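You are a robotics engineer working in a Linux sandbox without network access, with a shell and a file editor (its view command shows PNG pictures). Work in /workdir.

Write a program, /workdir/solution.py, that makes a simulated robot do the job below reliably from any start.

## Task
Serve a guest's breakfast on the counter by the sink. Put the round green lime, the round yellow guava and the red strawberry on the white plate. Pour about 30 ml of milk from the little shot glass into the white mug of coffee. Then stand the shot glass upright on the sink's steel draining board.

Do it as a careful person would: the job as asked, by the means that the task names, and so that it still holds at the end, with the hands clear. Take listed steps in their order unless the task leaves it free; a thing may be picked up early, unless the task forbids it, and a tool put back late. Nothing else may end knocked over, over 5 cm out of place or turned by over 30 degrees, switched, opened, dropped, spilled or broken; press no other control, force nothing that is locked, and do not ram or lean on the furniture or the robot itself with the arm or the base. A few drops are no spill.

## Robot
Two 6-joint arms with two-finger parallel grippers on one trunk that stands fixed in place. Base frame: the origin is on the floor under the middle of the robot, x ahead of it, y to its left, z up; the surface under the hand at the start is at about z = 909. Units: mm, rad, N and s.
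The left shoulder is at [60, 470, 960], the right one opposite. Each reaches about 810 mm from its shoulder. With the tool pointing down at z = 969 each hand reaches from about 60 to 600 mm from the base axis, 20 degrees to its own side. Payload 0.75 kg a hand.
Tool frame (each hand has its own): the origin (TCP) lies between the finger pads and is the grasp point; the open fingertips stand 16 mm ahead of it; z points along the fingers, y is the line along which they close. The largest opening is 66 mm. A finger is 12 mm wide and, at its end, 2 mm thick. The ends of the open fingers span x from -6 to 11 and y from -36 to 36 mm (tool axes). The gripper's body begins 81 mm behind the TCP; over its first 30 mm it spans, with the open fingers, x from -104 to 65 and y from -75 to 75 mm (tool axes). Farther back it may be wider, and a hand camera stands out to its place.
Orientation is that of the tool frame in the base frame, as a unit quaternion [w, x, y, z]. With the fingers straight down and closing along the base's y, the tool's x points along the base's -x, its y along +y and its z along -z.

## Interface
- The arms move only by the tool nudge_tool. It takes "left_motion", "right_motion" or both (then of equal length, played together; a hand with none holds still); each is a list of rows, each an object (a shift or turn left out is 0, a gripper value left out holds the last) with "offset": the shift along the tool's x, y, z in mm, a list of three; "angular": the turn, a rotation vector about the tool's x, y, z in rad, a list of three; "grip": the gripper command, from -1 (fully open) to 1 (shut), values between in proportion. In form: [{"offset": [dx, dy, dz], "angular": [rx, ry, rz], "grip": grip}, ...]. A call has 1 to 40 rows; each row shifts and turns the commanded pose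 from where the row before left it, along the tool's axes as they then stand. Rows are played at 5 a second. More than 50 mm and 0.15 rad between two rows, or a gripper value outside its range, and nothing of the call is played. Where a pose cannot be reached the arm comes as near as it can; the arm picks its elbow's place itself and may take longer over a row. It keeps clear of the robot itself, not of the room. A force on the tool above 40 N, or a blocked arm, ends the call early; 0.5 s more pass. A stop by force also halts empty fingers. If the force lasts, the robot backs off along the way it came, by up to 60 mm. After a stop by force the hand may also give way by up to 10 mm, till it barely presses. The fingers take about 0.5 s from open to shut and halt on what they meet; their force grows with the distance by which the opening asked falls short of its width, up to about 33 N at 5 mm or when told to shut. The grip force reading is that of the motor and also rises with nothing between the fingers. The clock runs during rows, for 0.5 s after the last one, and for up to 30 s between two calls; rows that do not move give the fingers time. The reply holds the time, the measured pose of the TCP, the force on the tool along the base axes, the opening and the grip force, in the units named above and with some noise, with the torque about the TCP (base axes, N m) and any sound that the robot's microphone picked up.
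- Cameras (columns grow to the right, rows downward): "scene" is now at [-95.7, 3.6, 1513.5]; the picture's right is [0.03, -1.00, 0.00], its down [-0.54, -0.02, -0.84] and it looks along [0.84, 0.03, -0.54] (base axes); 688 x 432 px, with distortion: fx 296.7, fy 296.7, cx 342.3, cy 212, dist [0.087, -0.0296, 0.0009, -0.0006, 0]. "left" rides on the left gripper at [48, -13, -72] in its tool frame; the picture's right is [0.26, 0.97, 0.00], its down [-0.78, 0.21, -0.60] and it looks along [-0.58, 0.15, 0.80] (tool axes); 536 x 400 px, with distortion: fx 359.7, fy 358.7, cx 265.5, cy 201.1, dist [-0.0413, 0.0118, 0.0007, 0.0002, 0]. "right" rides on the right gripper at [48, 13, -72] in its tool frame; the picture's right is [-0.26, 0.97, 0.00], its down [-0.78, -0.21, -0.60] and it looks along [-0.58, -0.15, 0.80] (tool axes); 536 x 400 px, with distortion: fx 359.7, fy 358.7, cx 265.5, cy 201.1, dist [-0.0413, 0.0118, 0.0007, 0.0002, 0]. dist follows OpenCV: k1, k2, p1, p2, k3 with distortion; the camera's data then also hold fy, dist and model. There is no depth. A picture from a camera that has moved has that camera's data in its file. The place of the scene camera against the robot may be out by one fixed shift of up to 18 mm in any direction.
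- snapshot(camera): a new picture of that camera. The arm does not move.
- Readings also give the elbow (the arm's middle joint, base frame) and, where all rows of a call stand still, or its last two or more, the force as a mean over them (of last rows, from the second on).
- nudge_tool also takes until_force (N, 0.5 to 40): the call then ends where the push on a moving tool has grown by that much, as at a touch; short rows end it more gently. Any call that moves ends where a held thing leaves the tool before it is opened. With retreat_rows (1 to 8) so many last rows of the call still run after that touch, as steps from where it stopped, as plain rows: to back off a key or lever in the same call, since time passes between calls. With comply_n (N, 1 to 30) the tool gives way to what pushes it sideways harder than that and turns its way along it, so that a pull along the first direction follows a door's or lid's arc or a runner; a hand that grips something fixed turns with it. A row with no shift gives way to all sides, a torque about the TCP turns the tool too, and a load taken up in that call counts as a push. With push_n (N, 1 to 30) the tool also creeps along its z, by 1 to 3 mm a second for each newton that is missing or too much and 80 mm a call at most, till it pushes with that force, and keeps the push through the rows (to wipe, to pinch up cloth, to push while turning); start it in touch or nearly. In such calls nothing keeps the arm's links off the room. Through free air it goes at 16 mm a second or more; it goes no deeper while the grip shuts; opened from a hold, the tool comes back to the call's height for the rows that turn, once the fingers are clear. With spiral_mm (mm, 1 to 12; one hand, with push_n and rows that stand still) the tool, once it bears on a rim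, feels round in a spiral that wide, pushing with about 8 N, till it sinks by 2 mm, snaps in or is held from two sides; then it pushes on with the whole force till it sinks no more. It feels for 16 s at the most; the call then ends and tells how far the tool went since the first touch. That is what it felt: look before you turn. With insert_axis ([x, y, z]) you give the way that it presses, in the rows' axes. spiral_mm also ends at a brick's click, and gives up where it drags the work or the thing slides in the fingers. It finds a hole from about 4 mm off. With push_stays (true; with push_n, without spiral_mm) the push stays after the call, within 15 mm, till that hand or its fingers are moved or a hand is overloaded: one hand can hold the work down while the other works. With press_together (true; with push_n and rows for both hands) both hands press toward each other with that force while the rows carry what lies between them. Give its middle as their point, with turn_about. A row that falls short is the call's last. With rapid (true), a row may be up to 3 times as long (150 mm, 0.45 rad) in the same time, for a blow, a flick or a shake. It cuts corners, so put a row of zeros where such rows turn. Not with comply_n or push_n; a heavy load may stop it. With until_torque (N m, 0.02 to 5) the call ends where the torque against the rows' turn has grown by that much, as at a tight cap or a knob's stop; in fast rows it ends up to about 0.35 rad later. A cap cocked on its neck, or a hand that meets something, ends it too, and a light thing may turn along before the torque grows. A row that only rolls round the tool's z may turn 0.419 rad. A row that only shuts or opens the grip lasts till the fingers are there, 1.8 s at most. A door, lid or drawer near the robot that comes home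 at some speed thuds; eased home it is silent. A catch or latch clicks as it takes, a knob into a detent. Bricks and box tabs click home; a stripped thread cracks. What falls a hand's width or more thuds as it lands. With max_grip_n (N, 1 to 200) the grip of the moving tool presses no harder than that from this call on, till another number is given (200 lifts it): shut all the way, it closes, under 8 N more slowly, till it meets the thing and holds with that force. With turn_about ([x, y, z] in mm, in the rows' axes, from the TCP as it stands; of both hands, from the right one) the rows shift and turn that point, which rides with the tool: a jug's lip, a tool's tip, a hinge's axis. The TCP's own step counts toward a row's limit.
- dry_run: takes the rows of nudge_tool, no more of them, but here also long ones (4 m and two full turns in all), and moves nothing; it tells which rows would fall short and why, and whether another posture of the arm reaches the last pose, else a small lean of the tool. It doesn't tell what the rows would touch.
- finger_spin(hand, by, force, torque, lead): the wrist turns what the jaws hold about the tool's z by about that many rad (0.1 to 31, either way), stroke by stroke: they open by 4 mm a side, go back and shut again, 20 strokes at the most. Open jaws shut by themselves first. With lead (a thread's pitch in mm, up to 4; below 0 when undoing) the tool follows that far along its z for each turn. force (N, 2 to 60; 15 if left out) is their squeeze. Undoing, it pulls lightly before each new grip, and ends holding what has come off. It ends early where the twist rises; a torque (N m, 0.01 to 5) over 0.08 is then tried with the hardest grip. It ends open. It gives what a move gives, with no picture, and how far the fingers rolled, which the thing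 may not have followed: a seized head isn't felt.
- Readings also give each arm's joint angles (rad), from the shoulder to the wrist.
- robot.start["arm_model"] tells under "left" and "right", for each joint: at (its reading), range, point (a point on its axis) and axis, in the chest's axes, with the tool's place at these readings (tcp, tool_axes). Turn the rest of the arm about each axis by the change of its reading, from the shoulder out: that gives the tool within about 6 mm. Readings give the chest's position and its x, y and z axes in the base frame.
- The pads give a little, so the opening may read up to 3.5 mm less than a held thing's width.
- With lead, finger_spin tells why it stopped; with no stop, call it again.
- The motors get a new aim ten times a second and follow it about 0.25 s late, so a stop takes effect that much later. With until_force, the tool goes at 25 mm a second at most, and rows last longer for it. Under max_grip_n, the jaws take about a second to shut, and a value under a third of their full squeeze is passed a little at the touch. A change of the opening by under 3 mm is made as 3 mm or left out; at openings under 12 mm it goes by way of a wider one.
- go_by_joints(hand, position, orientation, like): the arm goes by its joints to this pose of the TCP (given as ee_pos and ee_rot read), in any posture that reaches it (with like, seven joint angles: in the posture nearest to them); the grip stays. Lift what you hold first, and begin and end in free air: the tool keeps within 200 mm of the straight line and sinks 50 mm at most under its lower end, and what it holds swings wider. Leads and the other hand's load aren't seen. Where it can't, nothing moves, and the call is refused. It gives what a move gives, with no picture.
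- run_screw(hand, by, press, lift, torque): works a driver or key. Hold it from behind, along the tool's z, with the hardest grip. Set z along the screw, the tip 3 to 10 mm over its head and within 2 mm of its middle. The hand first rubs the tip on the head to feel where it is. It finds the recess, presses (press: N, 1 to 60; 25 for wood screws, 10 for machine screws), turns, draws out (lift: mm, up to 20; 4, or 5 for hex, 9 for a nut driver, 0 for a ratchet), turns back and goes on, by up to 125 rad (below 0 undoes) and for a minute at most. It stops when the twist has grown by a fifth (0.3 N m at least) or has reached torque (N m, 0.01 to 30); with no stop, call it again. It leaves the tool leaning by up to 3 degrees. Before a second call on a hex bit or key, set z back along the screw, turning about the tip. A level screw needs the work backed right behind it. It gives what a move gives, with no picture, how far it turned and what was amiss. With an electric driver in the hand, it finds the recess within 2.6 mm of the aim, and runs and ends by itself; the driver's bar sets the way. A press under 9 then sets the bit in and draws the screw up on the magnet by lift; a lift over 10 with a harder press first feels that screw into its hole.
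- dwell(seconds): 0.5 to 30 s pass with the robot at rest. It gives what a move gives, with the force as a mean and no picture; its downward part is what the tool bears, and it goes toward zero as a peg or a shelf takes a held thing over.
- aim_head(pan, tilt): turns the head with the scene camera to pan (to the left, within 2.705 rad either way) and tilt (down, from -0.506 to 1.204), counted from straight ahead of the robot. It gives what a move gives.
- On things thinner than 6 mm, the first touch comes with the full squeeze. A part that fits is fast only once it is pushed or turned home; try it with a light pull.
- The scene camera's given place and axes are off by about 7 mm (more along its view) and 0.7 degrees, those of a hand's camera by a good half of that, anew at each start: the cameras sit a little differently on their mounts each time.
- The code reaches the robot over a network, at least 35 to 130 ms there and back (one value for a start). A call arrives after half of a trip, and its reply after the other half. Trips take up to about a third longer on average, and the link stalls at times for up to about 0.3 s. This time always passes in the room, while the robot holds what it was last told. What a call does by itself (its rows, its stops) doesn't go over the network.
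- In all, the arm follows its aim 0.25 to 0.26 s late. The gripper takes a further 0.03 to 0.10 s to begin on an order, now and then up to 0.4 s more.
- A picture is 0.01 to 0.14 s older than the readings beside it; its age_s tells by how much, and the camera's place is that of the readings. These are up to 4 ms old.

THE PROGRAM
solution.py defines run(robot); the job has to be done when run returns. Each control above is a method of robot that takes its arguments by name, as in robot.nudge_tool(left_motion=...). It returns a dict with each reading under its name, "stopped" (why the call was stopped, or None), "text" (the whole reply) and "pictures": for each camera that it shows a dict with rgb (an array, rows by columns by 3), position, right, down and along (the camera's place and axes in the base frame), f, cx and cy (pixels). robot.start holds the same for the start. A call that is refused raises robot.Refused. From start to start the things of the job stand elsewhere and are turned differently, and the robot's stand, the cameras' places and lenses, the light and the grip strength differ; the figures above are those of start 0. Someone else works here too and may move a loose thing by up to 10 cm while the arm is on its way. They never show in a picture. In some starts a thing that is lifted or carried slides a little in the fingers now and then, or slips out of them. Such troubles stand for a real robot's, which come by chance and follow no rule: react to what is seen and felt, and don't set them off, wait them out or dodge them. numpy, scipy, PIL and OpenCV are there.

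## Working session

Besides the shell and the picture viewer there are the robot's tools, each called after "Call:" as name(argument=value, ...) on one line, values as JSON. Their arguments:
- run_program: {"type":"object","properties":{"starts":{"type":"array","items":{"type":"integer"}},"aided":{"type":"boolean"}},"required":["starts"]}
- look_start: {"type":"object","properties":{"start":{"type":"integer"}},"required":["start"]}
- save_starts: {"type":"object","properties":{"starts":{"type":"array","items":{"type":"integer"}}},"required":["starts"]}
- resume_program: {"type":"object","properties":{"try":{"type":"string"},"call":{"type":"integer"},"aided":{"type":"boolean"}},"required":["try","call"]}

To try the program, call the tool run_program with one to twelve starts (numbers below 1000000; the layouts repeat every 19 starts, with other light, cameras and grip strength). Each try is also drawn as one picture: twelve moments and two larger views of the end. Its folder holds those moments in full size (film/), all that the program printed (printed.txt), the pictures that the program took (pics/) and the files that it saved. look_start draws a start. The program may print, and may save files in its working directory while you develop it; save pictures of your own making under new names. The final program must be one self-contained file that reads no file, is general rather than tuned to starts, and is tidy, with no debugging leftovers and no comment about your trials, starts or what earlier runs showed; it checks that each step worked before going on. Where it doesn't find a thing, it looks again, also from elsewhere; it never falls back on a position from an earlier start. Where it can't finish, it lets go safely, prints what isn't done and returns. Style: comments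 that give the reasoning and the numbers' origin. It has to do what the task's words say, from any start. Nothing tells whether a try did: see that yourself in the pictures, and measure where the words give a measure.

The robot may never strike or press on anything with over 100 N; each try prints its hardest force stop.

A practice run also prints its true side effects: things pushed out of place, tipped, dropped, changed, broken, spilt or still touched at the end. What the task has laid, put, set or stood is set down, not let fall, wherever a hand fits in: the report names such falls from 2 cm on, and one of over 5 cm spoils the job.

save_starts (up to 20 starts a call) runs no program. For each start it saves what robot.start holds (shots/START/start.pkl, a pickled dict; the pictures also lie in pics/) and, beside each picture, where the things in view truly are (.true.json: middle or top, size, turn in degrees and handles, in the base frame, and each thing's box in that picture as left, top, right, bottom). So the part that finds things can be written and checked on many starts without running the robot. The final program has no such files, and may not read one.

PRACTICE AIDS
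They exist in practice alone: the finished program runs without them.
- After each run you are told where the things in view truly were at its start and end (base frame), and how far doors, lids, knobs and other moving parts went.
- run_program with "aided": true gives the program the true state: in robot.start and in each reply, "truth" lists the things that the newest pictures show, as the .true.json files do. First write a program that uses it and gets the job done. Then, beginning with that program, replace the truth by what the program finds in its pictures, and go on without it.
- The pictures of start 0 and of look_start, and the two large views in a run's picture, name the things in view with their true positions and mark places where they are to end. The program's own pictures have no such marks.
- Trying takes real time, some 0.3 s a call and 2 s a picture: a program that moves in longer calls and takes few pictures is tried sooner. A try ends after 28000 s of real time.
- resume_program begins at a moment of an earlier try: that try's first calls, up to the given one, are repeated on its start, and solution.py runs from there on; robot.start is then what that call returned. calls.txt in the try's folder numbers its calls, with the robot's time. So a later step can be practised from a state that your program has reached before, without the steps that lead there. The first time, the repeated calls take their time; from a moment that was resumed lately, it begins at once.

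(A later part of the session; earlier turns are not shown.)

```bash
cd /workdir && cat mk.sh && wc -l dev/p*.py && cat dev/p1.py
```

```text
#!/bin/bash
cd /workdir; cat dev/p1.py dev/p2.py dev/p3.py dev/p4.py dev/p5.py "$@" > solution.py; python3 -c "import ast;ast.parse(open('solution.py').read())"; wc -l solution.py
  182 dev/p1.py
  292 dev/p2.py
  192 dev/p3.py
  275 dev/p4.py
  727 dev/p5.py
 1668 total
"""Serve breakfast: fruit on the plate, 30 ml of milk in the coffee, glass on the draining board.

The scene camera finds things to within a centimetre or two. The hand cameras then measure them
against the fingers, from close by, where the few degrees that a hand is off no longer count.
The right hand moves the fruit; the left hand pours in steps and reads the milk's level between.
Units: mm, ml, N and rad, in the base frame unless said otherwise.
"""
import math
from contextlib import suppress

import cv2
import numpy as np
from scipy.optimize import brentq
from scipy.spatial.transform import Rotation

# ---------------------------------------------------------------------------------------------
# The things' measured sizes. Heights count from the counter.

COUNTER = 923.0                       # height of the counter and of the draining board
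UP = np.array([0.0, 0.0, 1.0])
FRUITS = {                            # length, width, height
    "lime": (45.0, 39.0, 41.0),
    "guava": (50.0, 44.0, 46.0),
    "strawberry": (37.0, 29.0, 29.0),
}
PLATE_RADIUS, PLATE_HEIGHT = 94.5, 23.0
PLATE_SEEMS = 98.6                    # its radius to a true scene camera, with blur and shadow
PLATE_FLAT, PLATE_FLOOR = 52.0, 8.0                      # its flat middle: radius, height
MUG_RADIUS, MUG_HEIGHT = 40.0, 88.0                      # its wall is 4 mm thick
HANDLE_REACH, HANDLE_TOP = 78.0, 78.0                    # from the mug's axis; height
BOTTLE_RADIUS, BOTTLE_HEIGHT = 33.0, 243.0
GLASS_HEIGHT, GLASS_RIM, GLASS_FOOT = 80.0, 20.0, 16.5   # outer radii at the rim and the foot
GLASS_FLOOR = 12.0                    # the milk begins above the thick foot
GLASS_WALL = 3.1                      # from the bore: half way up, 1 mm of level is 0.77 ml
BOARD_FROM_CORNER = (125.0, 100.0)    # the board's middle, from the steel's front right corner
BASIN_FROM_CORNER = 205.0             # the basin's right edge, from the steel's
CLUTTER_HEIGHT = 70.0                 # the hot plate, the tallest thing round the fruit

# The outline of a fingertip as the hand camera sees it: (x, y beyond the pad's face, z), tool axes.
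FINGERTIP = np.array([(11.2, 9.3, 0.0), (8.4, 0.0, 16.0), (-1.6, 0.0, 16.0), (-4.6, 0.0, 0.0)])
FINGER_FACE = np.array([(8.0, 3.0, 5.0), (0.0, 1.0, 8.0), (0.0, 1.0, -15.0), (10.0, 4.0, -15.0)])
FINGER_GREY = np.array([1.05, 1.0, 0.92])     # its colour, as the mean of many cameras sees it
WHITE = np.full(3, 225.0)                     # a lit white wall in a well exposed picture


class Trouble(Exception):
    """A step did not work as meant; whoever catches this looks again or gives up."""


# ---------------------------------------------------------------------------------------------
# Geometry

def unit(v):
    return v / np.linalg.norm(v, axis=-1, keepdims=True)


def turn(rotvec):
    return Rotation.from_rotvec(rotvec).as_matrix()


def turn_of(matrix):
    return Rotation.from_matrix(matrix).as_rotvec()


def level(heading):
    """The level unit vector with this heading."""
    return np.array([math.cos(heading), math.sin(heading), 0.0])


def heading_of(v):
    return math.atan2(v[1], v[0])


def apart(a, b):
    """Distance as seen from above."""
    return math.hypot(a[0] - b[0], a[1] - b[1])


def on_counter(xy, height=0.0):
    return np.array([xy[0], xy[1], COUNTER + height])


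def tool_axes(heading, pitch):
    """Fingers along the heading and pitched down, closing level, with the camera underneath."""
    z = math.cos(pitch) * level(heading) - math.sin(pitch) * UP
    y = np.cross(UP, level(heading))
    return np.stack([np.cross(y, z), y, z], axis=1)


def arc(radius, height, start=-180.0, stop=180.0, n=24):
    """Points on a level circle; the angles are degrees from x, which faces the camera."""
    a = np.radians(np.linspace(start, stop, n, endpoint=stop - start < 360))
    return np.stack([radius * np.cos(a), radius * np.sin(a), np.full(n, float(height))], axis=1)


def line(a, b, n):
    return np.linspace(np.array(a, float), np.array(b, float), n)


def ramp(x, zero, one):
    """0 at `zero` and 1 at `one`, straight between: a soft threshold."""
    return np.clip((x - zero) / (one - zero), 0.0, 1.0)


# ---------------------------------------------------------------------------------------------
# Pictures

class View:
    """A picture with its camera. `shift` corrects the camera's place, `white` its colour cast."""

    def __init__(self, picture, shift=0.0, white=WHITE):
        self.rgb = np.asarray(picture["rgb"], np.float32)
        self.eye = np.array(picture["position"], float) + shift
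        self.axes = np.stack([picture["right"], picture["down"], picture["along"]], axis=1)
        self.matrix = np.array([[picture["f"], 0, picture["cx"]],
                                [0, picture.get("fy", picture["f"]), picture["cy"]], [0, 0, 1.0]])
        self.dist = np.array(picture.get("dist", np.zeros(5)), float)
        self.set_white(white)

    def set_white(self, white):
        """Colour as logarithms against white, which shade and exposure leave nearly alone."""
        smooth = cv2.GaussianBlur(self.rgb, (0, 0), 0.6)
        r, g, b = np.moveaxis(np.log((smooth + 4) / (white + 4)).astype(np.float32), -1, 0)
        self.red, self.yellow, self.light = r - g, g - b, g

    def project(self, points):
        q = (points - self.eye) @ self.axes
        depth = np.maximum(q[..., 2], 1.0)
        x, y = q[..., 0] / depth, q[..., 1] / depth
        k1, k2, p1, p2, k3 = self.dist
        rr = np.minimum(x * x + y * y, 2.2)      # the lens model folds back beyond the corners
        gain = 1 + rr * (k1 + rr * (k2 + rr * k3))
        u = x * gain + 2 * p1 * x * y + p2 * (rr + 2 * x * x)
        v = y * gain + 2 * p2 * x * y + p1 * (rr + 2 * y * y)
        return np.stack([u, v], axis=-1) * self.matrix[[0, 1], [0, 1]] + self.matrix[:2, 2]

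    def rays(self, pixels):
        flat = cv2.undistortPoints(np.array(pixels, float).reshape(-1, 1, 2), self.matrix, self.dist)
        return unit(np.c_[flat.reshape(-1, 2), np.ones(len(flat))] @ self.axes.T)

    def at_height(self, ray, z):
        return self.eye + ray * (z - self.eye[2]) / min(ray[2], -1e-3)

    def outline(self, points, grow=0):
        """Mask of the convex outline of these points."""
        mask = np.zeros(self.light.shape, np.uint8)
        hull = cv2.convexHull(np.clip(self.project(points), -5000, 5000).round().astype(np.int32))
        cv2.fillConvexPoly(mask, hull, 1)
        return cv2.dilate(mask, np.ones((2 * grow + 1,) * 2, np.uint8)) > 0

    def facing(self, origins, points, axes=UP):
        """Places a round thing's points at each origin, its x facing the camera, z on its axis."""
        axes = np.broadcast_to(axes, origins.shape)
        y = unit(np.cross(axes, self.eye - origins))
        return origins[:, None] + points @ np.stack([np.cross(y, axes), y, axes], axis=1)


def sample(image, pixels):
    """The image at a table of pixels (rows x columns x 2); NaN outside of it."""
    pixels = np.ascontiguousarray(pixels, np.float32)
    return cv2.remap(np.asarray(image, np.float32), pixels, None, cv2.INTER_LINEAR,
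                     borderMode=cv2.BORDER_CONSTANT, borderValue=(math.nan,) * 4)


def row_means(values, hidden=0.0):
    """Mean of each row without its NaNs; `hidden` where over three quarters are NaN."""
    seen = np.isfinite(values).sum(axis=1)
    means = np.nansum(values, axis=1) / np.maximum(seen, 1)
    return np.where(seen * 4 >= values.shape[1], means, hidden)


def best_on_grid(score, x_range, y_range, step):
    """The point of the counter that scores best, by a coarse grid and a fine one round its best."""
    for _ in range(2):
        xs, ys = np.meshgrid(np.arange(*x_range, step), np.arange(*y_range, step))
        spots = np.stack([xs.ravel(), ys.ravel(), np.full(xs.size, COUNTER)], axis=1)
        scores = np.concatenate([score(part) for part in np.array_split(spots, len(spots) // 4000 + 1)])
        best = spots[np.argmax(scores)]
        x_range, y_range = [(c - 1.5 * step, c + 1.5 * step) for c in best[:2]]
        step /= 6
    return best, float(scores.max())
```

```bash
cd /workdir && cat dev/p2.py
```

```text
# ---------------------------------------------------------------------------------------------
# Finding things in the scene camera's picture
#
# Against the white wall, (red, yellow) of View.set_white measure: tile (0.25, 0.29), china, milk
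# and steel (0.02, 0.03 to 0.10), lime (-0.34, 1.08), guava (0.04, 0.98), strawberry (1.2, 0.23),
# bottle caps (-0.13, 1.07). The thresholds lie about half way between these.

WORK_X, WORK_Y = (200.0, 760.0), (-800.0, 520.0)     # the part of the counter the arms reach
LEFT_Y = (-350.0, WORK_Y[1])                         # and of that, the left arm


def round_about(spot):
    """The part of the counter where a thing may be that someone has moved from this spot."""
    return [(c - 135.0, c + 135.0) for c in spot[:2]]


def fruit_colour(view, name):
    if name == "strawberry":
        return (view.red > 0.62) & (view.light + view.red > -1.3)
    ripe = (view.yellow > 0.66) & (view.light > -1.3)
    if name == "lime":
        return ripe & (view.red < -0.11) & (view.red > -0.75)
    return ripe & (view.red >= -0.11) & (view.red < 0.2)


def blobs(mask, least):
    """Outlines of the mask's patches, without specks and threads."""
    mask = cv2.morphologyEx(mask.astype(np.uint8), cv2.MORPH_OPEN, np.ones((least, least), np.uint8))
    return [c[:, 0] for c in cv2.findContours(mask, cv2.RETR_EXTERNAL, cv2.CHAIN_APPROX_NONE)[0]]


def cylinder_points(foot, radius, height):
    return foot + np.vstack([arc(radius, 0.0), arc(radius, height)])


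class Scene(View):
    """A picture of the counter from afar, balanced on the wall behind it unless `white` is given.

    `hidden` are balls (x, y, z, radius) that fill a hand which stands in the picture.
    """

    def __init__(self, picture, shift=0.0, hidden=(), white=None):
        super().__init__(picture, shift)
        self.set_white(self.wall_colour() if white is None else white)
        tint = np.maximum(np.abs(self.red - 0.02), np.abs(self.yellow - 0.05))
        self.grey = ramp(tint, 0.20, 0.07)
        self.white = self.grey * ramp(self.light, -0.85, -0.35)
        self.pale = self.light - 2.5 * tint       # china about -0.3, steel -0.8, tile -1.2
        self.fruity = ramp(tint, 0.45, 0.65) * ramp(self.light + np.maximum(self.red, 0), -1.6, -1.2)
        self.tile = ramp(self.red, 0.07, 0.16) * ramp(self.red, 0.6, 0.45) * ramp(self.yellow, 0.7, 0.55)
        for *middle, radius in hidden:
            covered = self.outline(middle + (radius + 4) * np.vstack([arc(1, 0, n=8), UP, -UP]))
            self.white[covered] = self.pale[covered] = self.tile[covered] = np.nan

    def wall_colour(self):
        """The brighter half of the wall above the splashback: the rest is shadows and things."""
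        wall = np.array([line((900, -600, z), (900, 600, z), 60) for z in range(1050, 1200, 15)])
        colours = sample(self.rgb, self.project(wall)).reshape(-1, 3)
        colours = colours[np.isfinite(colours[:, 0])]
        brightness = colours.sum(axis=1)
        return np.median(colours[brightness >= np.median(brightness)], axis=0)

    def on(self, image, spots, points):
        """The image at a round thing's points (columns), for the thing standing on each spot (rows)."""
        return sample(image, self.project(self.facing(spots, points)))

    def mean(self, image, spots, points, hidden=0.0):
        return row_means(self.on(image, spots, points), hidden)

    def paler(self, spots, points, than):
        """0 to 1 for each pair of points: is the first clearly the paler? Exposure cancels out."""
        return ramp(self.on(self.pale, spots, points) - self.on(self.pale, spots, than), 0.1, 0.4)

    def fruit(self, name):
        """Middle of the patch with the fruit's colour, size and roundness, or None."""
        length, width, height = FRUITS[name]
        best, least = None, 1.0
        for outline in blobs(fruit_colour(self, name), 3):
            rays = self.rays(outline)
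            mean_ray = unit(rays.mean(axis=0))
            middle = self.at_height(mean_ray, COUNTER + height / 2)
            if not (WORK_X[0] - 40 < middle[0] < WORK_X[1] and WORK_Y[0] < middle[1] < WORK_Y[1]):
                continue
            side = unit(np.cross(mean_ray, UP))
            plane = np.stack([side, np.cross(mean_ray, side)], axis=1)
            flat = (rays @ plane * np.linalg.norm(middle - self.eye)).astype(np.float32)
            # The outline runs through the edge pixels' middles: one pixel, 2.5 mm, is missing.
            short, long = np.sort(cv2.minAreaRect(flat)[1]) + 2.5
            fill = cv2.contourArea(flat) / max(cv2.contourArea(cv2.convexHull(flat)), 1.0)
            # Smaller is forgiven sooner than larger: another fruit may hide a part of this one.
            misfit = (max((long - length) / 14, (width - long) / 16, 0) ** 2
                      + max((short - length) / 10, (width - short) / 22, 0) ** 2
                      + max(0.9 - fill, 0) ** 2 / 0.3 ** 2)
            if name != "strawberry":      # the sponge's yellow side carries a dark green pad
                ring = middle + arc(0.8 * length, 0)[:, :2] @ plane.T
                pad = (self.red < -0.2) & (self.yellow < 0.55) & (self.light < -0.6)
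                misfit += 6 * row_means(sample(pad, self.project(ring[None])))[0]
            if misfit < least:
                best, least = middle, misfit
        return best

    def plate(self, area):
        """Foot of the pale disc, bare or with fruit on it, that has tile round its rim, or None."""
        # The gap between the rings allows for 6 % of scale, from an error in the camera's height.
        inside, outside = [arc(PLATE_RADIUS + d, PLATE_HEIGHT - 3, n=32) for d in (-8, 9)]
        floor = np.vstack([arc(70, 14, n=16), arc(35, PLATE_FLOOR, n=8)])
        china = ramp(self.light, -1.4, -1.0) * (1 - self.tile)
        china_or_fruit = np.maximum(china, self.fruity)

        def score(spots):
            rim = self.paler(spots, inside, outside) * self.on(china, spots, inside)
            # Where the hot plate stands close behind, there is shade in the place of tile.
            rim *= 0.4 + 0.6 * self.on(self.tile, spots, outside)
            return row_means(rim) * self.mean(china_or_fruit, spots, floor, 0.8) ** 2
        spot, value = best_on_grid(score, *area, 8.0)
        return spot if value > 0.5 else None

    def plate_rim(self, foot):
        """The plate's foot and seeming radius, from where the white ends along 72 spokes."""
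        radii, spokes = np.arange(75.0, 120.0, 0.5), arc(1, 0, n=72)
        pixels = self.project(foot + PLATE_HEIGHT * UP + spokes[:, None] * radii[:, None])
        whiteness = sample(self.light - 2 * self.red - self.yellow, pixels)
        whiteness[np.isnan(sample(self.white, pixels))] = np.nan      # where a hand is in the way
        slope = np.gradient(cv2.GaussianBlur(whiteness, (9, 1), 2), axis=1)
        seen = np.isfinite(slope).all(axis=1)
        if seen.sum() < 30:
            return foot, PLATE_SEEMS
        ends, terms = radii[slope[seen].argmin(axis=1)], np.c_[np.ones(72), spokes[:, :2]][seen]
        weights = np.ones(len(ends))
        for _ in range(6):                # spokes that end on a fruit or a shadow count less
            fit = np.linalg.lstsq(terms * weights[:, None], ends * weights, rcond=None)[0]
            weights = 1 / np.hypot(1, (ends - terms @ fit) / 4)
        return foot + (fit[1], fit[2], 0.0), fit[0]

    def mug(self, area, plate):
        """Foot of the pale cylinder, beside the plate, whose rim goes round a darker inside, or None.

        From afar the near wall hides the coffee, but the shade in the mug shows even then.
        """
        wall = np.vstack([arc(MUG_RADIUS - 1, z, -55, 55, 6) for z in (30, 55, 78)])
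        front, front_bore = arc(MUG_RADIUS, MUG_HEIGHT - 10, -60, 60, 8), arc(24, MUG_HEIGHT, -60, 60, 8)
        back, back_bore = arc(MUG_RADIUS - 2, MUG_HEIGHT, 70, 290, 12), arc(25, MUG_HEIGHT, 70, 290, 12)
        inside, outside = [np.vstack([line((0, s * r, 20), (0, s * r, 80), 5) for s in (1, -1)]
                                     + [arc(foot, z, -50, 50, 6)])
                           for r, foot, z in ((32, MUG_RADIUS, 16), (47, 46, 0))]
        china = ramp(self.pale, -0.9, -0.5)

        def score(spots):
            mouth, rim, outline = [row_means(self.paler(spots, *pairs), 0.5) for pairs in (
                (front, front_bore), (back, back_bore), (inside, outside))]
            plain = self.mean(china, spots, wall) * (1 - self.mean(self.fruity, spots, back_bore))
            free = plate is None or np.linalg.norm(spots - plate, axis=1) > PLATE_RADIUS + 15
            return free * plain ** 2 * mouth * np.sqrt(rim * outline)
        spot, value = best_on_grid(score, *area, 5.0)
        return spot if value > 0.5 else None

    def handle(self, mug):
        """Headings where the handle may stick out.

        From the side it shows as a loop that is paler than its hole and than all round it. Else it
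        may be wherever its place shows white, as before or behind the mug.
        """
        headings = np.radians(np.arange(0, 360, 10))
        bow = arc(1, 0, -70, 70, 7)[:, [0, 2, 1]] * (22, 0, 25)       # round the middle of the hole
        hole, loop, outside = [
            self.project(np.array([mug + ((48, 0, 48) + size * bow) @ turn(h * UP).T for h in headings]))
            for size in (0.35, 1.0, 1.6)]
        white = row_means(sample(self.white, loop)) > 0.45
        beside = np.maximum(sample(self.pale, hole), sample(self.pale, outside))
        across = np.abs(np.sin(headings - heading_of(mug - self.eye)))
        plain = row_means(ramp(sample(self.pale, loop) - beside, 0.05, 0.25)) * white * (across > 0.75)
        self.dbg = plain, 0
        if plain.max() > 0.6:
            return headings[np.argmax(np.convolve(plain, (1, 2, 1), "same"))] + np.radians((-15, 0, 15))
        return headings[white | (across < 0.5)]

    def bottles(self):
        """Feet of the bottles: a yellow-green cap with a white and green label right under it."""
        cap = ramp(self.yellow, 0.5, 0.85) * ramp(self.red, 0.1, 0.0) * ramp(self.light, -1.2, -0.8)
        label = np.maximum(self.white, ramp(self.red, -0.05, -0.25))
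        top = np.vstack([arc(13, BOTTLE_HEIGHT - 3, n=12), arc(15, BOTTLE_HEIGHT - 13, -70, 70, 6)])
        body = np.vstack([arc(BOTTLE_RADIUS - 3, z, -70, 70, 5) for z in range(20, 150, 20)])
        found = []
        while len(found) < 4:
            def score(spots):
                free = np.ones(len(spots))
                for other in found:
                    free *= np.linalg.norm(spots - other, axis=1) > 1.6 * BOTTLE_RADIUS
                return free * self.mean(cap, spots, top) * self.mean(label, spots, body)
            spot, value = best_on_grid(score, (WORK_X[0], 860), WORK_Y, 9.0)
            if value < 0.4:
                break
            found.append(spot)
        return found

    def glass(self, area, mug, others):
        """Foot of the small white body that stands out from all round it, or None.

        `others` are (foot, radius) of things where the glass cannot stand. The mug may hide a part.
        """
        milky = np.clip(self.light, -1.2, 0.0) - 0.7 * (1 - self.grey)
        hidden = milky.copy()
        if mug is not None:
            hidden[self.outline(cylinder_points(mug, MUG_RADIUS, MUG_HEIGHT), 1)] = np.nan
        body = np.vstack([arc(14, z, -50, 50, 4) for z in (17, 28, 39, 50)] + [arc(8, 62, n=4)])
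        left, right = [line((0, s * 21, 15), (0, s * 24, 65), 7) for s in (1, -1)]
        below, above = arc(18, 4, -45, 45, 6), arc(22, 76, 135, 225, 6)

        def score(spots):
            values = sample(hidden, self.project(self.facing(spots, body)))
            inner = row_means(values, -2.0)
            spread = row_means(np.abs(values - inner[:, None]))
            gaps = np.array([np.minimum(inner - self.mean(hidden, spots, part, -0.9), 1.0)
                             for part in (left, right, below, above)])
            total = gaps.mean(axis=0) + 0.5 * gaps[:2].min(axis=0) - 2 * spread + 0.5 * inner
            for foot, radius in others:
                total -= 2.0 * (np.linalg.norm(spots - foot, axis=1) < radius + 12)
            return total
        spot, value = best_on_grid(score, *area, 5.0)
        return spot - 4 * level(heading_of(spot - self.eye)) if value > 0.6 else None

    def board(self, in_front):
        """Middle of the draining board, from the corner where the sink's steel meets the tiles.

        `in_front` are (foot, radius, height) of things that may hide the steel's edges.
        """
        tile = self.tile.copy()
        for thing in in_front:
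            tile[self.outline(cylinder_points(*thing), 3)] = np.nan

        def edges(d):     # points d inside the steel's front edge, its right edge and the basin's
            return (line((d, 5, 0), (d, 330, 0), 24), line((5, d, 0), (170, d, 0), 24),
                    line((150, BASIN_FROM_CORNER + d, 0), (350, BASIN_FROM_CORNER + d, 0), 16))

        def score(spots):
            front, right, basin = [
                sample(image, self.project(spots[:, None] + outer))
                - sample(image, self.project(spots[:, None] + inner))
                for image, outer, inner in zip((tile, tile, self.pale), edges(-8.0), edges(8.0))]
            return row_means(front) * (row_means(right, 0.3) + row_means(ramp(basin, 0.1, 0.4))) / 2
        corner, value = best_on_grid(score, WORK_X, (-100.0, WORK_Y[1]), 6.0)
        return corner + (*BOARD_FROM_CORNER, 0.0) if value > 0.35 else None

    def clutter(self, known):
        """Distance from each 4 mm cell of the counter to where anything but tile shows.

        `known` are (foot, radius, height) of things that are reckoned with by their own shapes.
        """
        other = (self.red < 0.14) | (self.yellow > 0.66) | (self.red > 0.62) | (self.light < -1.7)
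        for thing in known:
            other &= ~self.outline(cylinder_points(*thing), 2)
        xs, ys = np.meshgrid(np.arange(*WORK_X, 4.0), np.arange(*WORK_Y, 4.0), indexing="ij")
        cells = sample(other, self.project(np.stack([xs, ys, np.full(xs.shape, COUNTER)], axis=-1))) > 0.5
        cells = cv2.morphologyEx(cells.astype(np.uint8), cv2.MORPH_OPEN, np.ones((4, 4), np.uint8))
        return 4.0 * cv2.distanceTransform(1 - cells, cv2.DIST_L2, 5)

    def things(self, not_glass=()):
        """Feet of all the things of the job that show, by name, and the board's middle.

        `not_glass` are spots where a closer look has shown that the glass is not.
        """
        found = {"board": self.board([])}
        # Things stand behind the counter's front edge, in front of which the floor shows.
        front = WORK_X[0] if found["board"] is None else found["board"][0] - BOARD_FROM_CORNER[0] - 30
        depth = min(front, WORK_X[1] - 100), WORK_X[1]
        found["plate"] = self.plate((depth, WORK_Y))
        if found["plate"] is not None:
            found["plate"] = self.plate_rim(found["plate"])[0]
        found["mug"] = self.mug((depth, LEFT_Y), found["plate"])
        in_front = [(found["mug"], MUG_RADIUS, MUG_HEIGHT)] if found["mug"] is not None else []
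        # A bottle's white label looks like a glass that stands behind the bottle.
        taken = [(foot + behind * level(heading_of(foot - self.eye)), BOTTLE_RADIUS)
                 for foot in self.bottles() for behind in (0, 50, 100)]
        taken += [thing[:2] for thing in in_front] + [(spot, GLASS_RIM) for spot in not_glass]
        taken += [(found["plate"], PLATE_RADIUS)] if found["plate"] is not None else []
        found["glass"] = self.glass((depth, LEFT_Y), found["mug"], taken)
        in_front += [(found["glass"], GLASS_RIM, GLASS_HEIGHT)] if found["glass"] is not None else []
        found["board"] = self.board(in_front)
        return {**{name: foot for name, foot in found.items() if foot is not None},
                **self.fruits(found["plate"])}

    def fruits(self, plate):
        """Feet of the fruits that show, by name. One that lies on the plate is that much higher."""
        found = {}
        for name in FRUITS:
            middle = self.fruit(name)
            if middle is not None:
                if plate is not None and apart(middle, plate) < PLATE_RADIUS:
                    middle = self.at_height(unit(middle - self.eye), middle[2] + PLATE_FLOOR)
                found[name] = on_counter(middle)
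        return found
```

```bash
cd /workdir && cat dev/p3.py dev/p4.py
```

```text
# ---------------------------------------------------------------------------------------------
# Measuring things in a hand camera's picture

def best_fit(score, spread):
    """The parameters round zero that score best, and their score.

    Random guesses, thickest near zero; the best 60 breed the next round with less scatter, while
    the edges that `score(guesses, reach)` compares narrow from 3 px to 1.5 px.
    """
    rng = np.random.default_rng(0)
    spread = np.array(spread, float)
    guesses = rng.normal(size=(4000, len(spread))) * spread * rng.uniform(0.1, 1.2, (4000, 1))
    for i, reach in enumerate((3.0, 3.0, 2.5, 2.0, 2.0, 1.5, 1.5, 1.5)):
        scores = score(guesses, reach)
        ranks = np.argsort(0.004 * ((guesses / spread) ** 2).sum(axis=1) - scores)[:60]
        best, value = guesses[ranks[0]], float(scores[ranks[0]])
        parents = guesses[ranks]
        scatter = 0.25 * 0.65 ** i * np.cov(parents.T) + np.diag((0.15 * 0.6 ** i * spread) ** 2)
        changes = rng.multivariate_normal(0 * spread, scatter, 19 * len(parents))
        guesses = np.vstack([parents, np.repeat(parents, 19, axis=0) + changes])
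    return best, value


def path(corners, n):
    """A polyline with n pieces between each two corners."""
    return np.vstack([corners[:1]] + [line(a, b, n + 1)[1:] for a, b in zip(corners, corners[1:])])


def glass_radius(height):
    return GLASS_FOOT + (GLASS_RIM - GLASS_FOOT) * height / GLASS_HEIGHT


def glass_wall(angle, low, high, n, inset=0.0):
    """Points up the glass's wall, this many degrees round from the camera's side."""
    return line(*[arc(glass_radius(z) - inset, z, angle, angle, 1)[0] for z in (low, high)], n)


def milk_edge(height, n):
    """The near side of a level circle in the glass, which the wall's refraction flattens."""
    radius = glass_radius(height)
    return arc(1, height, -70, 70, n) * (radius - 2.0, radius - 0.8, 1)


class CloseUp(View):
    """A hand camera's picture, with the pose (tcp, hand) that the hand had."""

    def __init__(self, picture, tcp, hand, shift=(0, 0, 0), white=WHITE):
        super().__init__(picture, hand @ shift, white)
        self.tcp, self.hand = tcp, hand
        self.colour = np.dstack([self.light, self.red, self.yellow])
        # Which way the edges run, as a vector at twice their angle, so that both flanks of a thin
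        # line add up while print and grain cancel. Taken against the contrast nearby, it is about 1
        # long on any sharp edge; soft shadows, with under 2 % of change a pixel, fade out.
        dx, dy = [cv2.Sobel(self.colour, cv2.CV_32F, *d, scale=1 / 8) for d in ((1, 0), (0, 1))]
        xx, xy, yy = [(a * b).sum(axis=2) for a, b in ((dx, dx), (dx, dy), (dy, dy))]
        nearby = 2 * cv2.GaussianBlur(xx + yy, (0, 0), 3.0) + 0.02 ** 2
        self.edges = np.dstack([yy - xx, -2 * xy]) / nearby[..., None]
        self.blurs = {}

    def blurred(self, name, by):
        if (name, by) not in self.blurs:
            self.blurs[name, by] = cv2.GaussianBlur(getattr(self, name), (0, 0), by)
        return self.blurs[name, by]

    def pieces(self, curves):
        """Middle and direction, in the picture, of each piece (columns) of each curve (rows)."""
        pixels = self.project(curves)
        return (pixels[:, 1:] + pixels[:, :-1]) / 2, unit(np.diff(pixels, axis=1) + 1e-9)

    def step_across(self, curves, reach):
        """For each piece, how much lighter the picture is to its right than to its left."""
        middles, ways = self.pieces(curves)
        light, aside = self.blurred("light", reach / 2), reach * ways[..., ::-1] * (-1, 1)
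        return sample(light, middles + aside) - sample(light, middles - aside)

    def along(self, curves, reach):
        """For each piece, from 1 where an edge runs along it to -1 where one crosses it."""
        middles, ways = self.pieces(curves)
        (u, v), blur = np.moveaxis(ways, -1, 0), reach - 0.5
        edges = sample(self.blurred("edges", blur), middles) * math.hypot(1, blur / 1.3)
        return np.clip(edges[..., 0] * (u * u - v * v) + edges[..., 1] * 2 * u * v, -1, 1)

    def camera_white(self, opening):
        """This camera's white, with the fingers' inner faces for a grey card."""
        faces = [(FINGER_FACE + (0, opening / 2, 0)) * (1, side, 1) for side in (1, -1)]
        left, right = [self.outline(self.tcp + face @ self.hand.T) for face in faces]
        cast = np.median(self.rgb[left | right], axis=0) / FINGER_GREY + 1
        return WHITE * np.clip(cast / cast[1], 0.85, 1.15)

    def camera_shift(self, opening):
        """Where the camera really sits (tool axes), from the outlines of the open fingertips."""
        def score(shifts, reach):
            total = 0.0
            for side in (1, -1):
                tip = (path(FINGERTIP, 6) + (0, opening / 2, 0)) * (1, side, 1)
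                steps = self.step_across(self.tcp + (tip - shifts[:, None]) @ self.hand.T, reach)
                total += row_means(np.tanh(side * steps)) / 2
            return total
        return best_fit(score, (4.0, 4.0, 4.0))

    def glass_score(self, feet, axes, reach, filled):
        """How well glasses with these feet and axes, with milk up to `filled`, fit the picture."""
        def placed(points):
            return self.facing(feet, points, axes)

        def mean(values, outside=0.4):    # a part outside the picture speaks neither for nor against
            return np.nan_to_num(values, nan=outside).mean(axis=1)

        # The outline is where the rays graze the wall, a little to the camera's side of its middle.
        graze = math.degrees(math.acos(GLASS_RIM / apart(self.eye, feet[0])))
        left, right = [mean(self.along(placed(glass_wall(a, GLASS_FLOOR, 78, 16, 0.4)), reach))
                       for a in (graze, -graze)]
        bottom = placed(milk_edge(GLASS_FLOOR, 17))       # with the lighter milk above it
        floor = mean(self.along(bottom, reach) * ~(self.step_across(bottom, reach) > 0))
        # The rim shows as a band 0.8 mm wide. Seen edge on, its far half is no further evidence,
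        # and a line that runs on beside the glass belongs to something behind it.
        halves = (-75, 75, 21), (115, 245, 17)
        rim = [arc(GLASS_RIM - 0.8, GLASS_HEIGHT - 0.4, *part) for part in halves]
        near, far = [mean(self.along(placed(half), reach + 0.4)) for half in rim]
        slope = np.sum(unit(feet + GLASS_HEIGHT * axes - self.eye) * axes, axis=1)
        far = 0.35 + (far - 0.35) * ramp(np.abs(slope), 0.007, 0.035)
        for side in (1, -1):
            beside = placed(line((0, side * 22, GLASS_HEIGHT), (0, side * 32, GLASS_HEIGHT), 5))
            near -= 0.3 * np.maximum(mean(self.along(beside, 3.0), 0.0), 0)
        # The milk is plain: crossed by no edge, and white or, in the shade, yellowish from the tiles.
        milk = [placed(glass_wall(a, GLASS_FLOOR + 4, filled - 3, 20)) for a in (-40, 0, 40)]
        crossed = np.mean([np.nan_to_num(-self.along(part, 3.0)).max(axis=1) for part in milk], axis=0)
        colours = sample(self.colour, self.project(np.hstack(milk)[:, ::3]))
        light, red, yellow = np.moveaxis(colours, -1, 0)
        tint = np.hypot(red - 0.04, yellow - np.clip(yellow, 0.08, 0.16))
        plain = ramp(tint, 0.30, 0.15) * ramp(light, -1.8, -1.2)
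        total = left + right + np.minimum(left, right) + 1.5 * floor + 1.2 * near + 0.8 * far
        return (total - 2 * np.maximum(crossed - 0.2, 0)) / 6.5 * row_means(plain, 0.95)

    def glass(self, foot, axis, spread, filled):
        """Foot, axis and score of the best fitting glass near this one.

        `spread` is how far it may lie ahead, aside and along its axis (mm), and by how much it may
        be tipped ahead and aside (rad), about the TCP: the hand is off, or the glass swings in it.
        """
        ahead = unit(np.cross(self.hand[:, 1], axis))
        frame = np.stack([ahead, np.cross(axis, ahead), axis])

        def poses(guesses):
            tips = Rotation.from_rotvec(guesses[:, 3:] @ frame[[1, 0]])
            return self.tcp + tips.apply(foot - self.tcp + guesses[:, :3] @ frame), tips.apply(axis)

        def score(guesses, reach):
            return self.glass_score(*poses(guesses), reach, filled)
        best, value = best_fit(score, spread)
        feet, axes = poses(best[None])
        return feet[0], axes[0], value

    def milk_level(self, foot, axis):
        """Height of the milk in this glass, or None: the lowest sharp edge above the plain white.

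        The milk's side scores under 0.1 and its edge from 0.25 up; above it anything may show through.
        """
        heights = np.arange(GLASS_FLOOR + 5, GLASS_HEIGHT - 5, 0.25)
        circles = np.array([milk_edge(z, 29) for z in heights])
        scores = np.zeros(len(heights))
        for lean in np.linspace(-0.06, 0.06, 5):          # the glass is plumb to about 3 degrees
            leaning = (circles + lean * circles[..., 1:2] * UP).reshape(-1, 3)
            curves = self.facing(foot[None], leaning, axis).reshape(circles.shape)
            scores = np.maximum(scores, row_means(self.along(curves, 1.5)))
        sharp = scores > max(0.2, 0.55 * scores.max())
        if not sharp.any():
            return None
        first = int(np.argmax(sharp))
        return float(heights[first + np.argmax(scores[first:first + 8])])

    def fruit(self, name, foot, floor):
        """Foot and long way of the fruit nearest to `foot`, lying `floor` above the counter, or None."""
        length, width, height = FRUITS[name]
        found = []
        for outline in blobs(fruit_colour(self, name), 7):
            rays = self.rays(cv2.convexHull(outline)[:, 0])
            ray = unit(rays.mean(axis=0))
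            side = unit(np.cross(ray, self.hand[:, 0]))
            plane = np.stack([side, np.cross(ray, side)], axis=1)
            m = cv2.moments((rays @ plane / (rays @ ray)[:, None]).astype(np.float32) * 1000)
            if m["m00"] <= 0:
                continue
            ray = unit(ray + plane @ (m["m10"], m["m01"]) / m["m00"] / 1000)
            middle = self.at_height(ray, COUNTER + floor + height / 2)
            size = 2 * math.sqrt(m["m00"] / math.pi) / 1000 * np.linalg.norm(middle - self.eye)
            angle = math.atan2(2 * m["mu11"], m["mu20"] - m["mu02"]) / 2
            along = plane @ (math.cos(angle), math.sin(angle))
            if 0.6 * width < size < 1.3 * length:
                found.append((on_counter(middle), heading_of(along - ray * along[2] / ray[2])))
        return min(found, key=lambda f: apart(f[0], foot), default=None)

# ---------------------------------------------------------------------------------------------
# The arms. A pose is (tcp, hand): the TCP's place and the tool's axes as columns.

SHOULDERS = {"left": np.array([60.0, 470.0, 960.0]), "right": np.array([60.0, -470.0, 960.0])}
UPPER_ARM, FOREARM, WRIST_TO_TCP = 305.9, 300.0, 200.0        # from robot.start["arm_model"]
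WIDEST = 66.0
PAD = np.array([3.0, 0.0, 0.0])       # the pads' middle in the tool frame, as FINGERTIP shows


def angles_of(side, pose):
    """Waist, shoulder, elbow, forearm roll, wrist bend and wrist roll; zero is straight up."""
    tcp, hand = pose
    wrist = tcp - WRIST_TO_TCP * hand[:, 2] - SHOULDERS[side]
    elbow = math.acos(np.clip((wrist @ wrist - UPPER_ARM ** 2 - FOREARM ** 2)
                              / (2 * UPPER_ARM * FOREARM), -1, 1))
    shoulder = (math.atan2(math.hypot(*wrist[:2]), wrist[2])
                - math.atan2(FOREARM * math.sin(elbow), UPPER_ARM + FOREARM * math.cos(elbow)))
    waist = heading_of(wrist)
    rest = (turn(waist * UP) @ turn((0, shoulder + elbow, 0))).T @ hand
    return np.array([waist, shoulder, elbow, math.atan2(rest[1, 2], rest[0, 2]),
                     math.acos(np.clip(rest[2, 2], -1, 1)), math.atan2(rest[2, 1], -rest[2, 0])])


def pose_of(side, angles):
    upper = turn(angles[0] * UP) @ turn((0, angles[1], 0))
    fore = upper @ turn((0, angles[2], 0))
    hand = fore @ Rotation.from_euler("ZYZ", angles[3:]).as_matrix()
    wrist = SHOULDERS[side] + UPPER_ARM * upper[:, 2] + FOREARM * fore[:, 2]
    return wrist + WRIST_TO_TCP * hand[:, 2], hand


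def strain(side, poses):
    """How far (rad) the worst pose lies outside of where the arm works well; 0 is inside.

    The limits keep 0.15 rad or more from the joints' ends, a stretched elbow and a straight wrist.
    """
    angles = np.array([angles_of(side, pose) for pose in poses])
    low, high = (-2.0, -1.4, 0.35, -1.9, 0.2, -2.85), (2.0, 1.25, 2.7, 1.9, 2.05, 2.85)
    return float(np.maximum(np.maximum(low - angles, angles - high), 0).max())


def shifted(pose, by):
    return pose[0] + by, pose[1]


def between(poses, step, swing):
    """Poses along the straight lines through `poses`, at most `step` mm and `swing` rad apart."""
    result = []
    for (a, hand_a), (b, hand_b) in zip(poses, poses[1:]):
        rotation = turn_of(hand_a.T @ hand_b)
        n = max(1, math.ceil(max(np.linalg.norm(b - a) / step, np.linalg.norm(rotation) / swing)))
        result += [(a + (b - a) * i / n, hand_a @ turn(rotation * i / n)) for i in range(1, n + 1)]
    return result


def hand_balls(opening):
    """Balls (x, y, z, radius) that fill the hand in its tool frame, measured in pictures of it."""
    finger = [(3, 1, 10, 7), (3, 3, -4, 9)] + [
        (s * x, y, z, r) for s in (1, -1)
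        for x, y, z, r in ((8, 7, -20, 10), (17, 11, -38, 13), (24, 14, -58, 15), (18, 14, -75, 16))]
    balls = [(x, s * (opening / 2 + y), z, r) for x, y, z, r in finger for s in (1, -1)]
    balls += [(x, y, -100, 21) for x in (14, -14) for y in (-55, -20, 20, 55)]      # the rail
    balls += [(56, 13, -80, 15), (56, -13, -80, 15)]                                # the camera
    balls += [(-82, 0, -105, 30), (-50, 0, -112, 22)]                               # the bracket
    return np.array(balls + [(0, 0, -140, 36), (0, 0, -175, 36)], float)            # the wrist


class Arm:
    """One arm, moved in absolute poses although the robot takes only steps."""

    def __init__(self, robot, side):
        self.robot, self.side = robot, side
        self.shoulder = SHOULDERS[side]
        # Up beside the counter, where the hand hides nothing from the scene camera.
        self.home = self.shoulder + (240, 0, 200), tool_axes(0.0, math.pi / 2)
        self.camera_shift, self.camera_fit = np.zeros(3), 0.0
        self.load = np.zeros((0, 4))          # balls that fill the held thing, in the tool frame
        self.read(robot.start)
        self.restart(self.pose)
        self.lost = True                      # the robot's own aim for this arm is not known yet
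        self.white = CloseUp(robot.start["pictures"][side], *self.pose).camera_white(self.opening)

    def read(self, reply):
        w, x, y, z = reply[f"{self.side}_ee_rot"]
        hand = Rotation.from_quat((x, y, z, w)).as_matrix()
        self.pose = np.array(reply[f"{self.side}_ee_pos"], float), hand
        self.opening = reply[f"{self.side}_opening"]
        self.joints = list(reply[f"{self.side}_joint angles"])
        self.elbow = np.array(reply[f"{self.side}_elbow"], float)

    def restart(self, pose):
        self.goal = self.asked = pose         # where it is meant to be, and what the robot was told
        self.drag = np.zeros(6)               # each joint's last sense of turning, -1 to 1

    def heading_to(self, point):
        return heading_of(point - self.shoulder)

    def balls(self):
        return np.vstack([hand_balls(self.opening), self.load])

    def call(self, control, **arguments):
        try:
            reply = getattr(self.robot, control)(**arguments)
        except self.robot.Refused as refusal:
            self.restart(self.pose)
            self.lost = True
            raise Trouble(f"the {self.side} arm refused a move: {refusal}") from refusal
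        self.read(reply)
        if reply["stopped"]:
            self.restart(self.pose)           # after a stop the robot's own aim is only about here
            self.lost = True
            raise Trouble(f"the {self.side} arm stopped: {reply['stopped']}")

    def regain(self):
        """In free air: makes the robot's aim known again, by the one absolute move, to where it is."""
        if self.lost:
            x, y, z, w = Rotation.from_matrix(self.goal[1]).as_quat()
            self.call("go_by_joints", hand=self.side, position=self.goal[0].tolist(),
                      orientation=[w, x, y, z], like=self.joints)
            self.restart(self.goal)
            self.lost = False

    def lead(self, pose):
        """How far each joint is told beyond its goal, to make up for most of its friction.

        The joints lag little on their way down. Lifting, the shoulder lags by 0.0045 degrees for each
        mm of reach and the elbow by one degree; the wrist lags by 0.3 either way.
        """
        rising = np.array([0.1, 0.05, 0.1, 0.0, 0.3, 0.0])
        falling = np.array([-0.1, -0.0045 * apart(pose[0], self.shoulder), -0.9, 0.0, -0.3, 0.0])
        return np.radians(falling + (rising - falling) * (self.drag + 1) / 2)

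    def play(self, poses, **options):
        rows = []
        for tcp, hand in between([self.asked, *poses], 49.0, 0.149):      # the robot's limits for a row
            rows.append({"offset": ((tcp - self.asked[0]) @ self.asked[1]).tolist(),
                         "angular": turn_of(self.asked[1].T @ hand).tolist()})
            self.asked = tcp, hand
        for first in range(0, len(rows), 40):
            self.call("nudge_tool", **{f"{self.side}_motion": rows[first:first + 40]}, **options)

    def move(self, *poses, step=30.0, swing=0.12):
        """Through the poses in straight lines, with `step` mm and `swing` rad a row at the most."""
        told = []
        before = angles_of(self.side, self.goal)
        for pose in between([self.goal, *poses], step, swing):
            angles = angles_of(self.side, pose)
            # A joint takes up its friction over the first half degree after it turns round.
            self.drag = np.clip(self.drag + (angles - before) / math.radians(0.25), -1, 1)
            told.append(pose_of(self.side, angles + self.lead(pose)))
            before = angles
        self.goal = poses[-1]
        self.play(told)

    def settle(self, within=2.0):
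        """Adds each joint's remaining error to its command till the TCP reads near the goal."""
        for _ in range(5):
            if np.linalg.norm(self.pose[0] - self.goal[0]) < within:
                break
            error = angles_of(self.side, self.goal) - angles_of(self.side, self.pose)
            self.play([pose_of(self.side, angles_of(self.side, self.asked) + error)])

    def grip(self, opening, force=200):
        self.call("nudge_tool", max_grip_n=force,
                  **{f"{self.side}_motion": [{"grip": float(np.clip(1 - 2 * opening / WIDEST, -1, 1))}]})

    def release(self, opening=WIDEST):
        self.grip(opening)
        self.load = self.load[:0]

    def wait(self, seconds):
        self.call("dwell", seconds=seconds)

    def picture(self):
        return self.robot.snapshot(camera=self.side)["pictures"][self.side]

    def look(self):
        """A close-up by the hand's camera. With open fingers it also refines the camera's place."""
        picture = self.picture()
        if self.opening > WIDEST - 3:
            shift, fit = CloseUp(picture, *self.pose).camera_shift(self.opening)
            if fit > self.camera_fit:
                self.camera_shift, self.camera_fit = shift, fit
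        return CloseUp(picture, *self.pose, self.camera_shift, self.white)


# ---------------------------------------------------------------------------------------------
# What stands on the counter, and the ways round it

class Room:
    def __init__(self):
        self.at = {}                  # name: foot, on the counter
        self.handle = []              # headings where the mug's handle may be
        self.bottles = []
        self.clutter = None           # distances on the cells of Scene.clutter
        self.clutter_shift = np.zeros(3)

    def shift(self, by):
        self.at = {name: foot + by for name, foot in self.at.items()}
        self.bottles = [foot + by for foot in self.bottles]
        self.clutter_shift = self.clutter_shift + by

    def on_plate(self, foot, margin=0.0):
        return "plate" in self.at and apart(foot, self.at["plate"]) < PLATE_RADIUS - margin

    def floor(self, foot):
        """Height above the counter of what a fruit would lie on here. The plate's rim is a cone."""
        if not self.on_plate(foot):
            return 0.0
        return float(np.interp(apart(foot, self.at["plate"]), (PLATE_FLAT, PLATE_RADIUS),
                               (PLATE_FLOOR, PLATE_HEIGHT)))

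    def posts(self, without=()):
        """Everything as upright cylinders: (foot, radius, height)."""
        posts = [(foot, *size) for foot in self.bottles
                 for size in ((BOTTLE_RADIUS, 195.0), (18.0, BOTTLE_HEIGHT))]
        for name, foot in self.at.items():
            if name in without:
                continue
            if name in FRUITS:
                posts.append((foot, FRUITS[name][0] / 2, FRUITS[name][2] + self.floor(foot)))
            elif name == "plate":
                posts.append((foot, PLATE_RADIUS, PLATE_HEIGHT))
            elif name == "glass":
                posts.append((foot, GLASS_RIM, GLASS_HEIGHT))
            elif name == "mug":
                posts.append((foot, MUG_RADIUS, MUG_HEIGHT))
                posts += [(foot + (HANDLE_REACH - 12) * level(h), 10.0, HANDLE_TOP) for h in self.handle]
        return posts

    def gaps(self, balls, poses, without=(), clutter=True):
        """For each pose, the least room between the balls (tool frame) and anything else."""
        points = np.array([tcp + balls[:, :3] @ hand.T for tcp, hand in poses])
        posts = np.reshape([(*foot[:2], *size) for foot, *size in self.posts(without)], (-1, 4))
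        beside = np.linalg.norm(points[..., None, :2] - posts[:, :2], axis=-1) - posts[:, 2]
        above = points[..., 2:] - COUNTER - posts[:, 3]
        if clutter:
            cells = ((points - self.clutter_shift)[..., :2] - (WORK_X[0], WORK_Y[0])) / 4.0
            away = np.nan_to_num(sample(self.clutter, cells[..., ::-1]), nan=100.0)
            beside = np.dstack([beside, away])
            above = np.dstack([above, points[..., 2] - COUNTER - CLUTTER_HEIGHT])
        distance = (np.hypot(np.maximum(beside, 0), np.maximum(above, 0))
                    + np.minimum(np.maximum(beside, above), 0))
        return (distance.min(axis=2, initial=500.0) - balls[:, 3]).min(axis=1)

    def travel(self, arm, goal, room=20.0, without=(), step=30.0):
        """Moves the hand to the goal by the lowest way that leaves `room` round it and its load."""
        start, balls = arm.goal, arm.balls()
        clutter = arm.side == "right"         # the left hand works over the steel, which is flat
        middle = (start[0] + goal[0]) / 2, start[1] @ turn(turn_of(start[1].T @ goal[1]) / 2)
        inward = -level(arm.heading_to(middle[0]))
        ways = [[goal]]
        for rise in (0.0, 15.0, 30.0, 50.0, 80.0, 120.0, 170.0):
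            top = max(start[0][2], goal[0][2]) + rise
            first, halfway, last = [shifted(p, (top - p[0][2]) * UP) for p in (start, middle, goal)]
            ways += [[first, shifted(halfway, aside), last, goal]
                     for aside in (0.0, 50 * inward, -50 * inward, 100 * inward)]
            # At full stretch the hand rises and sinks only if it also turns or comes inward meanwhile.
            ways += [[(first[0] + by, halfway[1]), (last[0] + by, halfway[1]), goal]
                     for by in (0.0, 30 * inward)]
        # The ends themselves may be tighter than that, and harder to reach than the arm likes.
        room = min(room, self.gaps(balls, [start, goal], without, clutter).min() - 2)
        best, most, excused = None, -math.inf, strain(arm.side, [start, goal])
        for way in ways:
            poses = between([start, *way], 15.0, 0.15)
            gap = (self.gaps(balls, poses, without, clutter).min()
                   - 200 * max(strain(arm.side, poses[::3]) - excused, 0))
            if gap > most:
                best, most = way, gap
            if gap >= room:
                break
        if most < min(room, 0.0):
            raise Trouble(f"the {arm.side} hand has no free way")
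        arm.move(*best, step=step)
```

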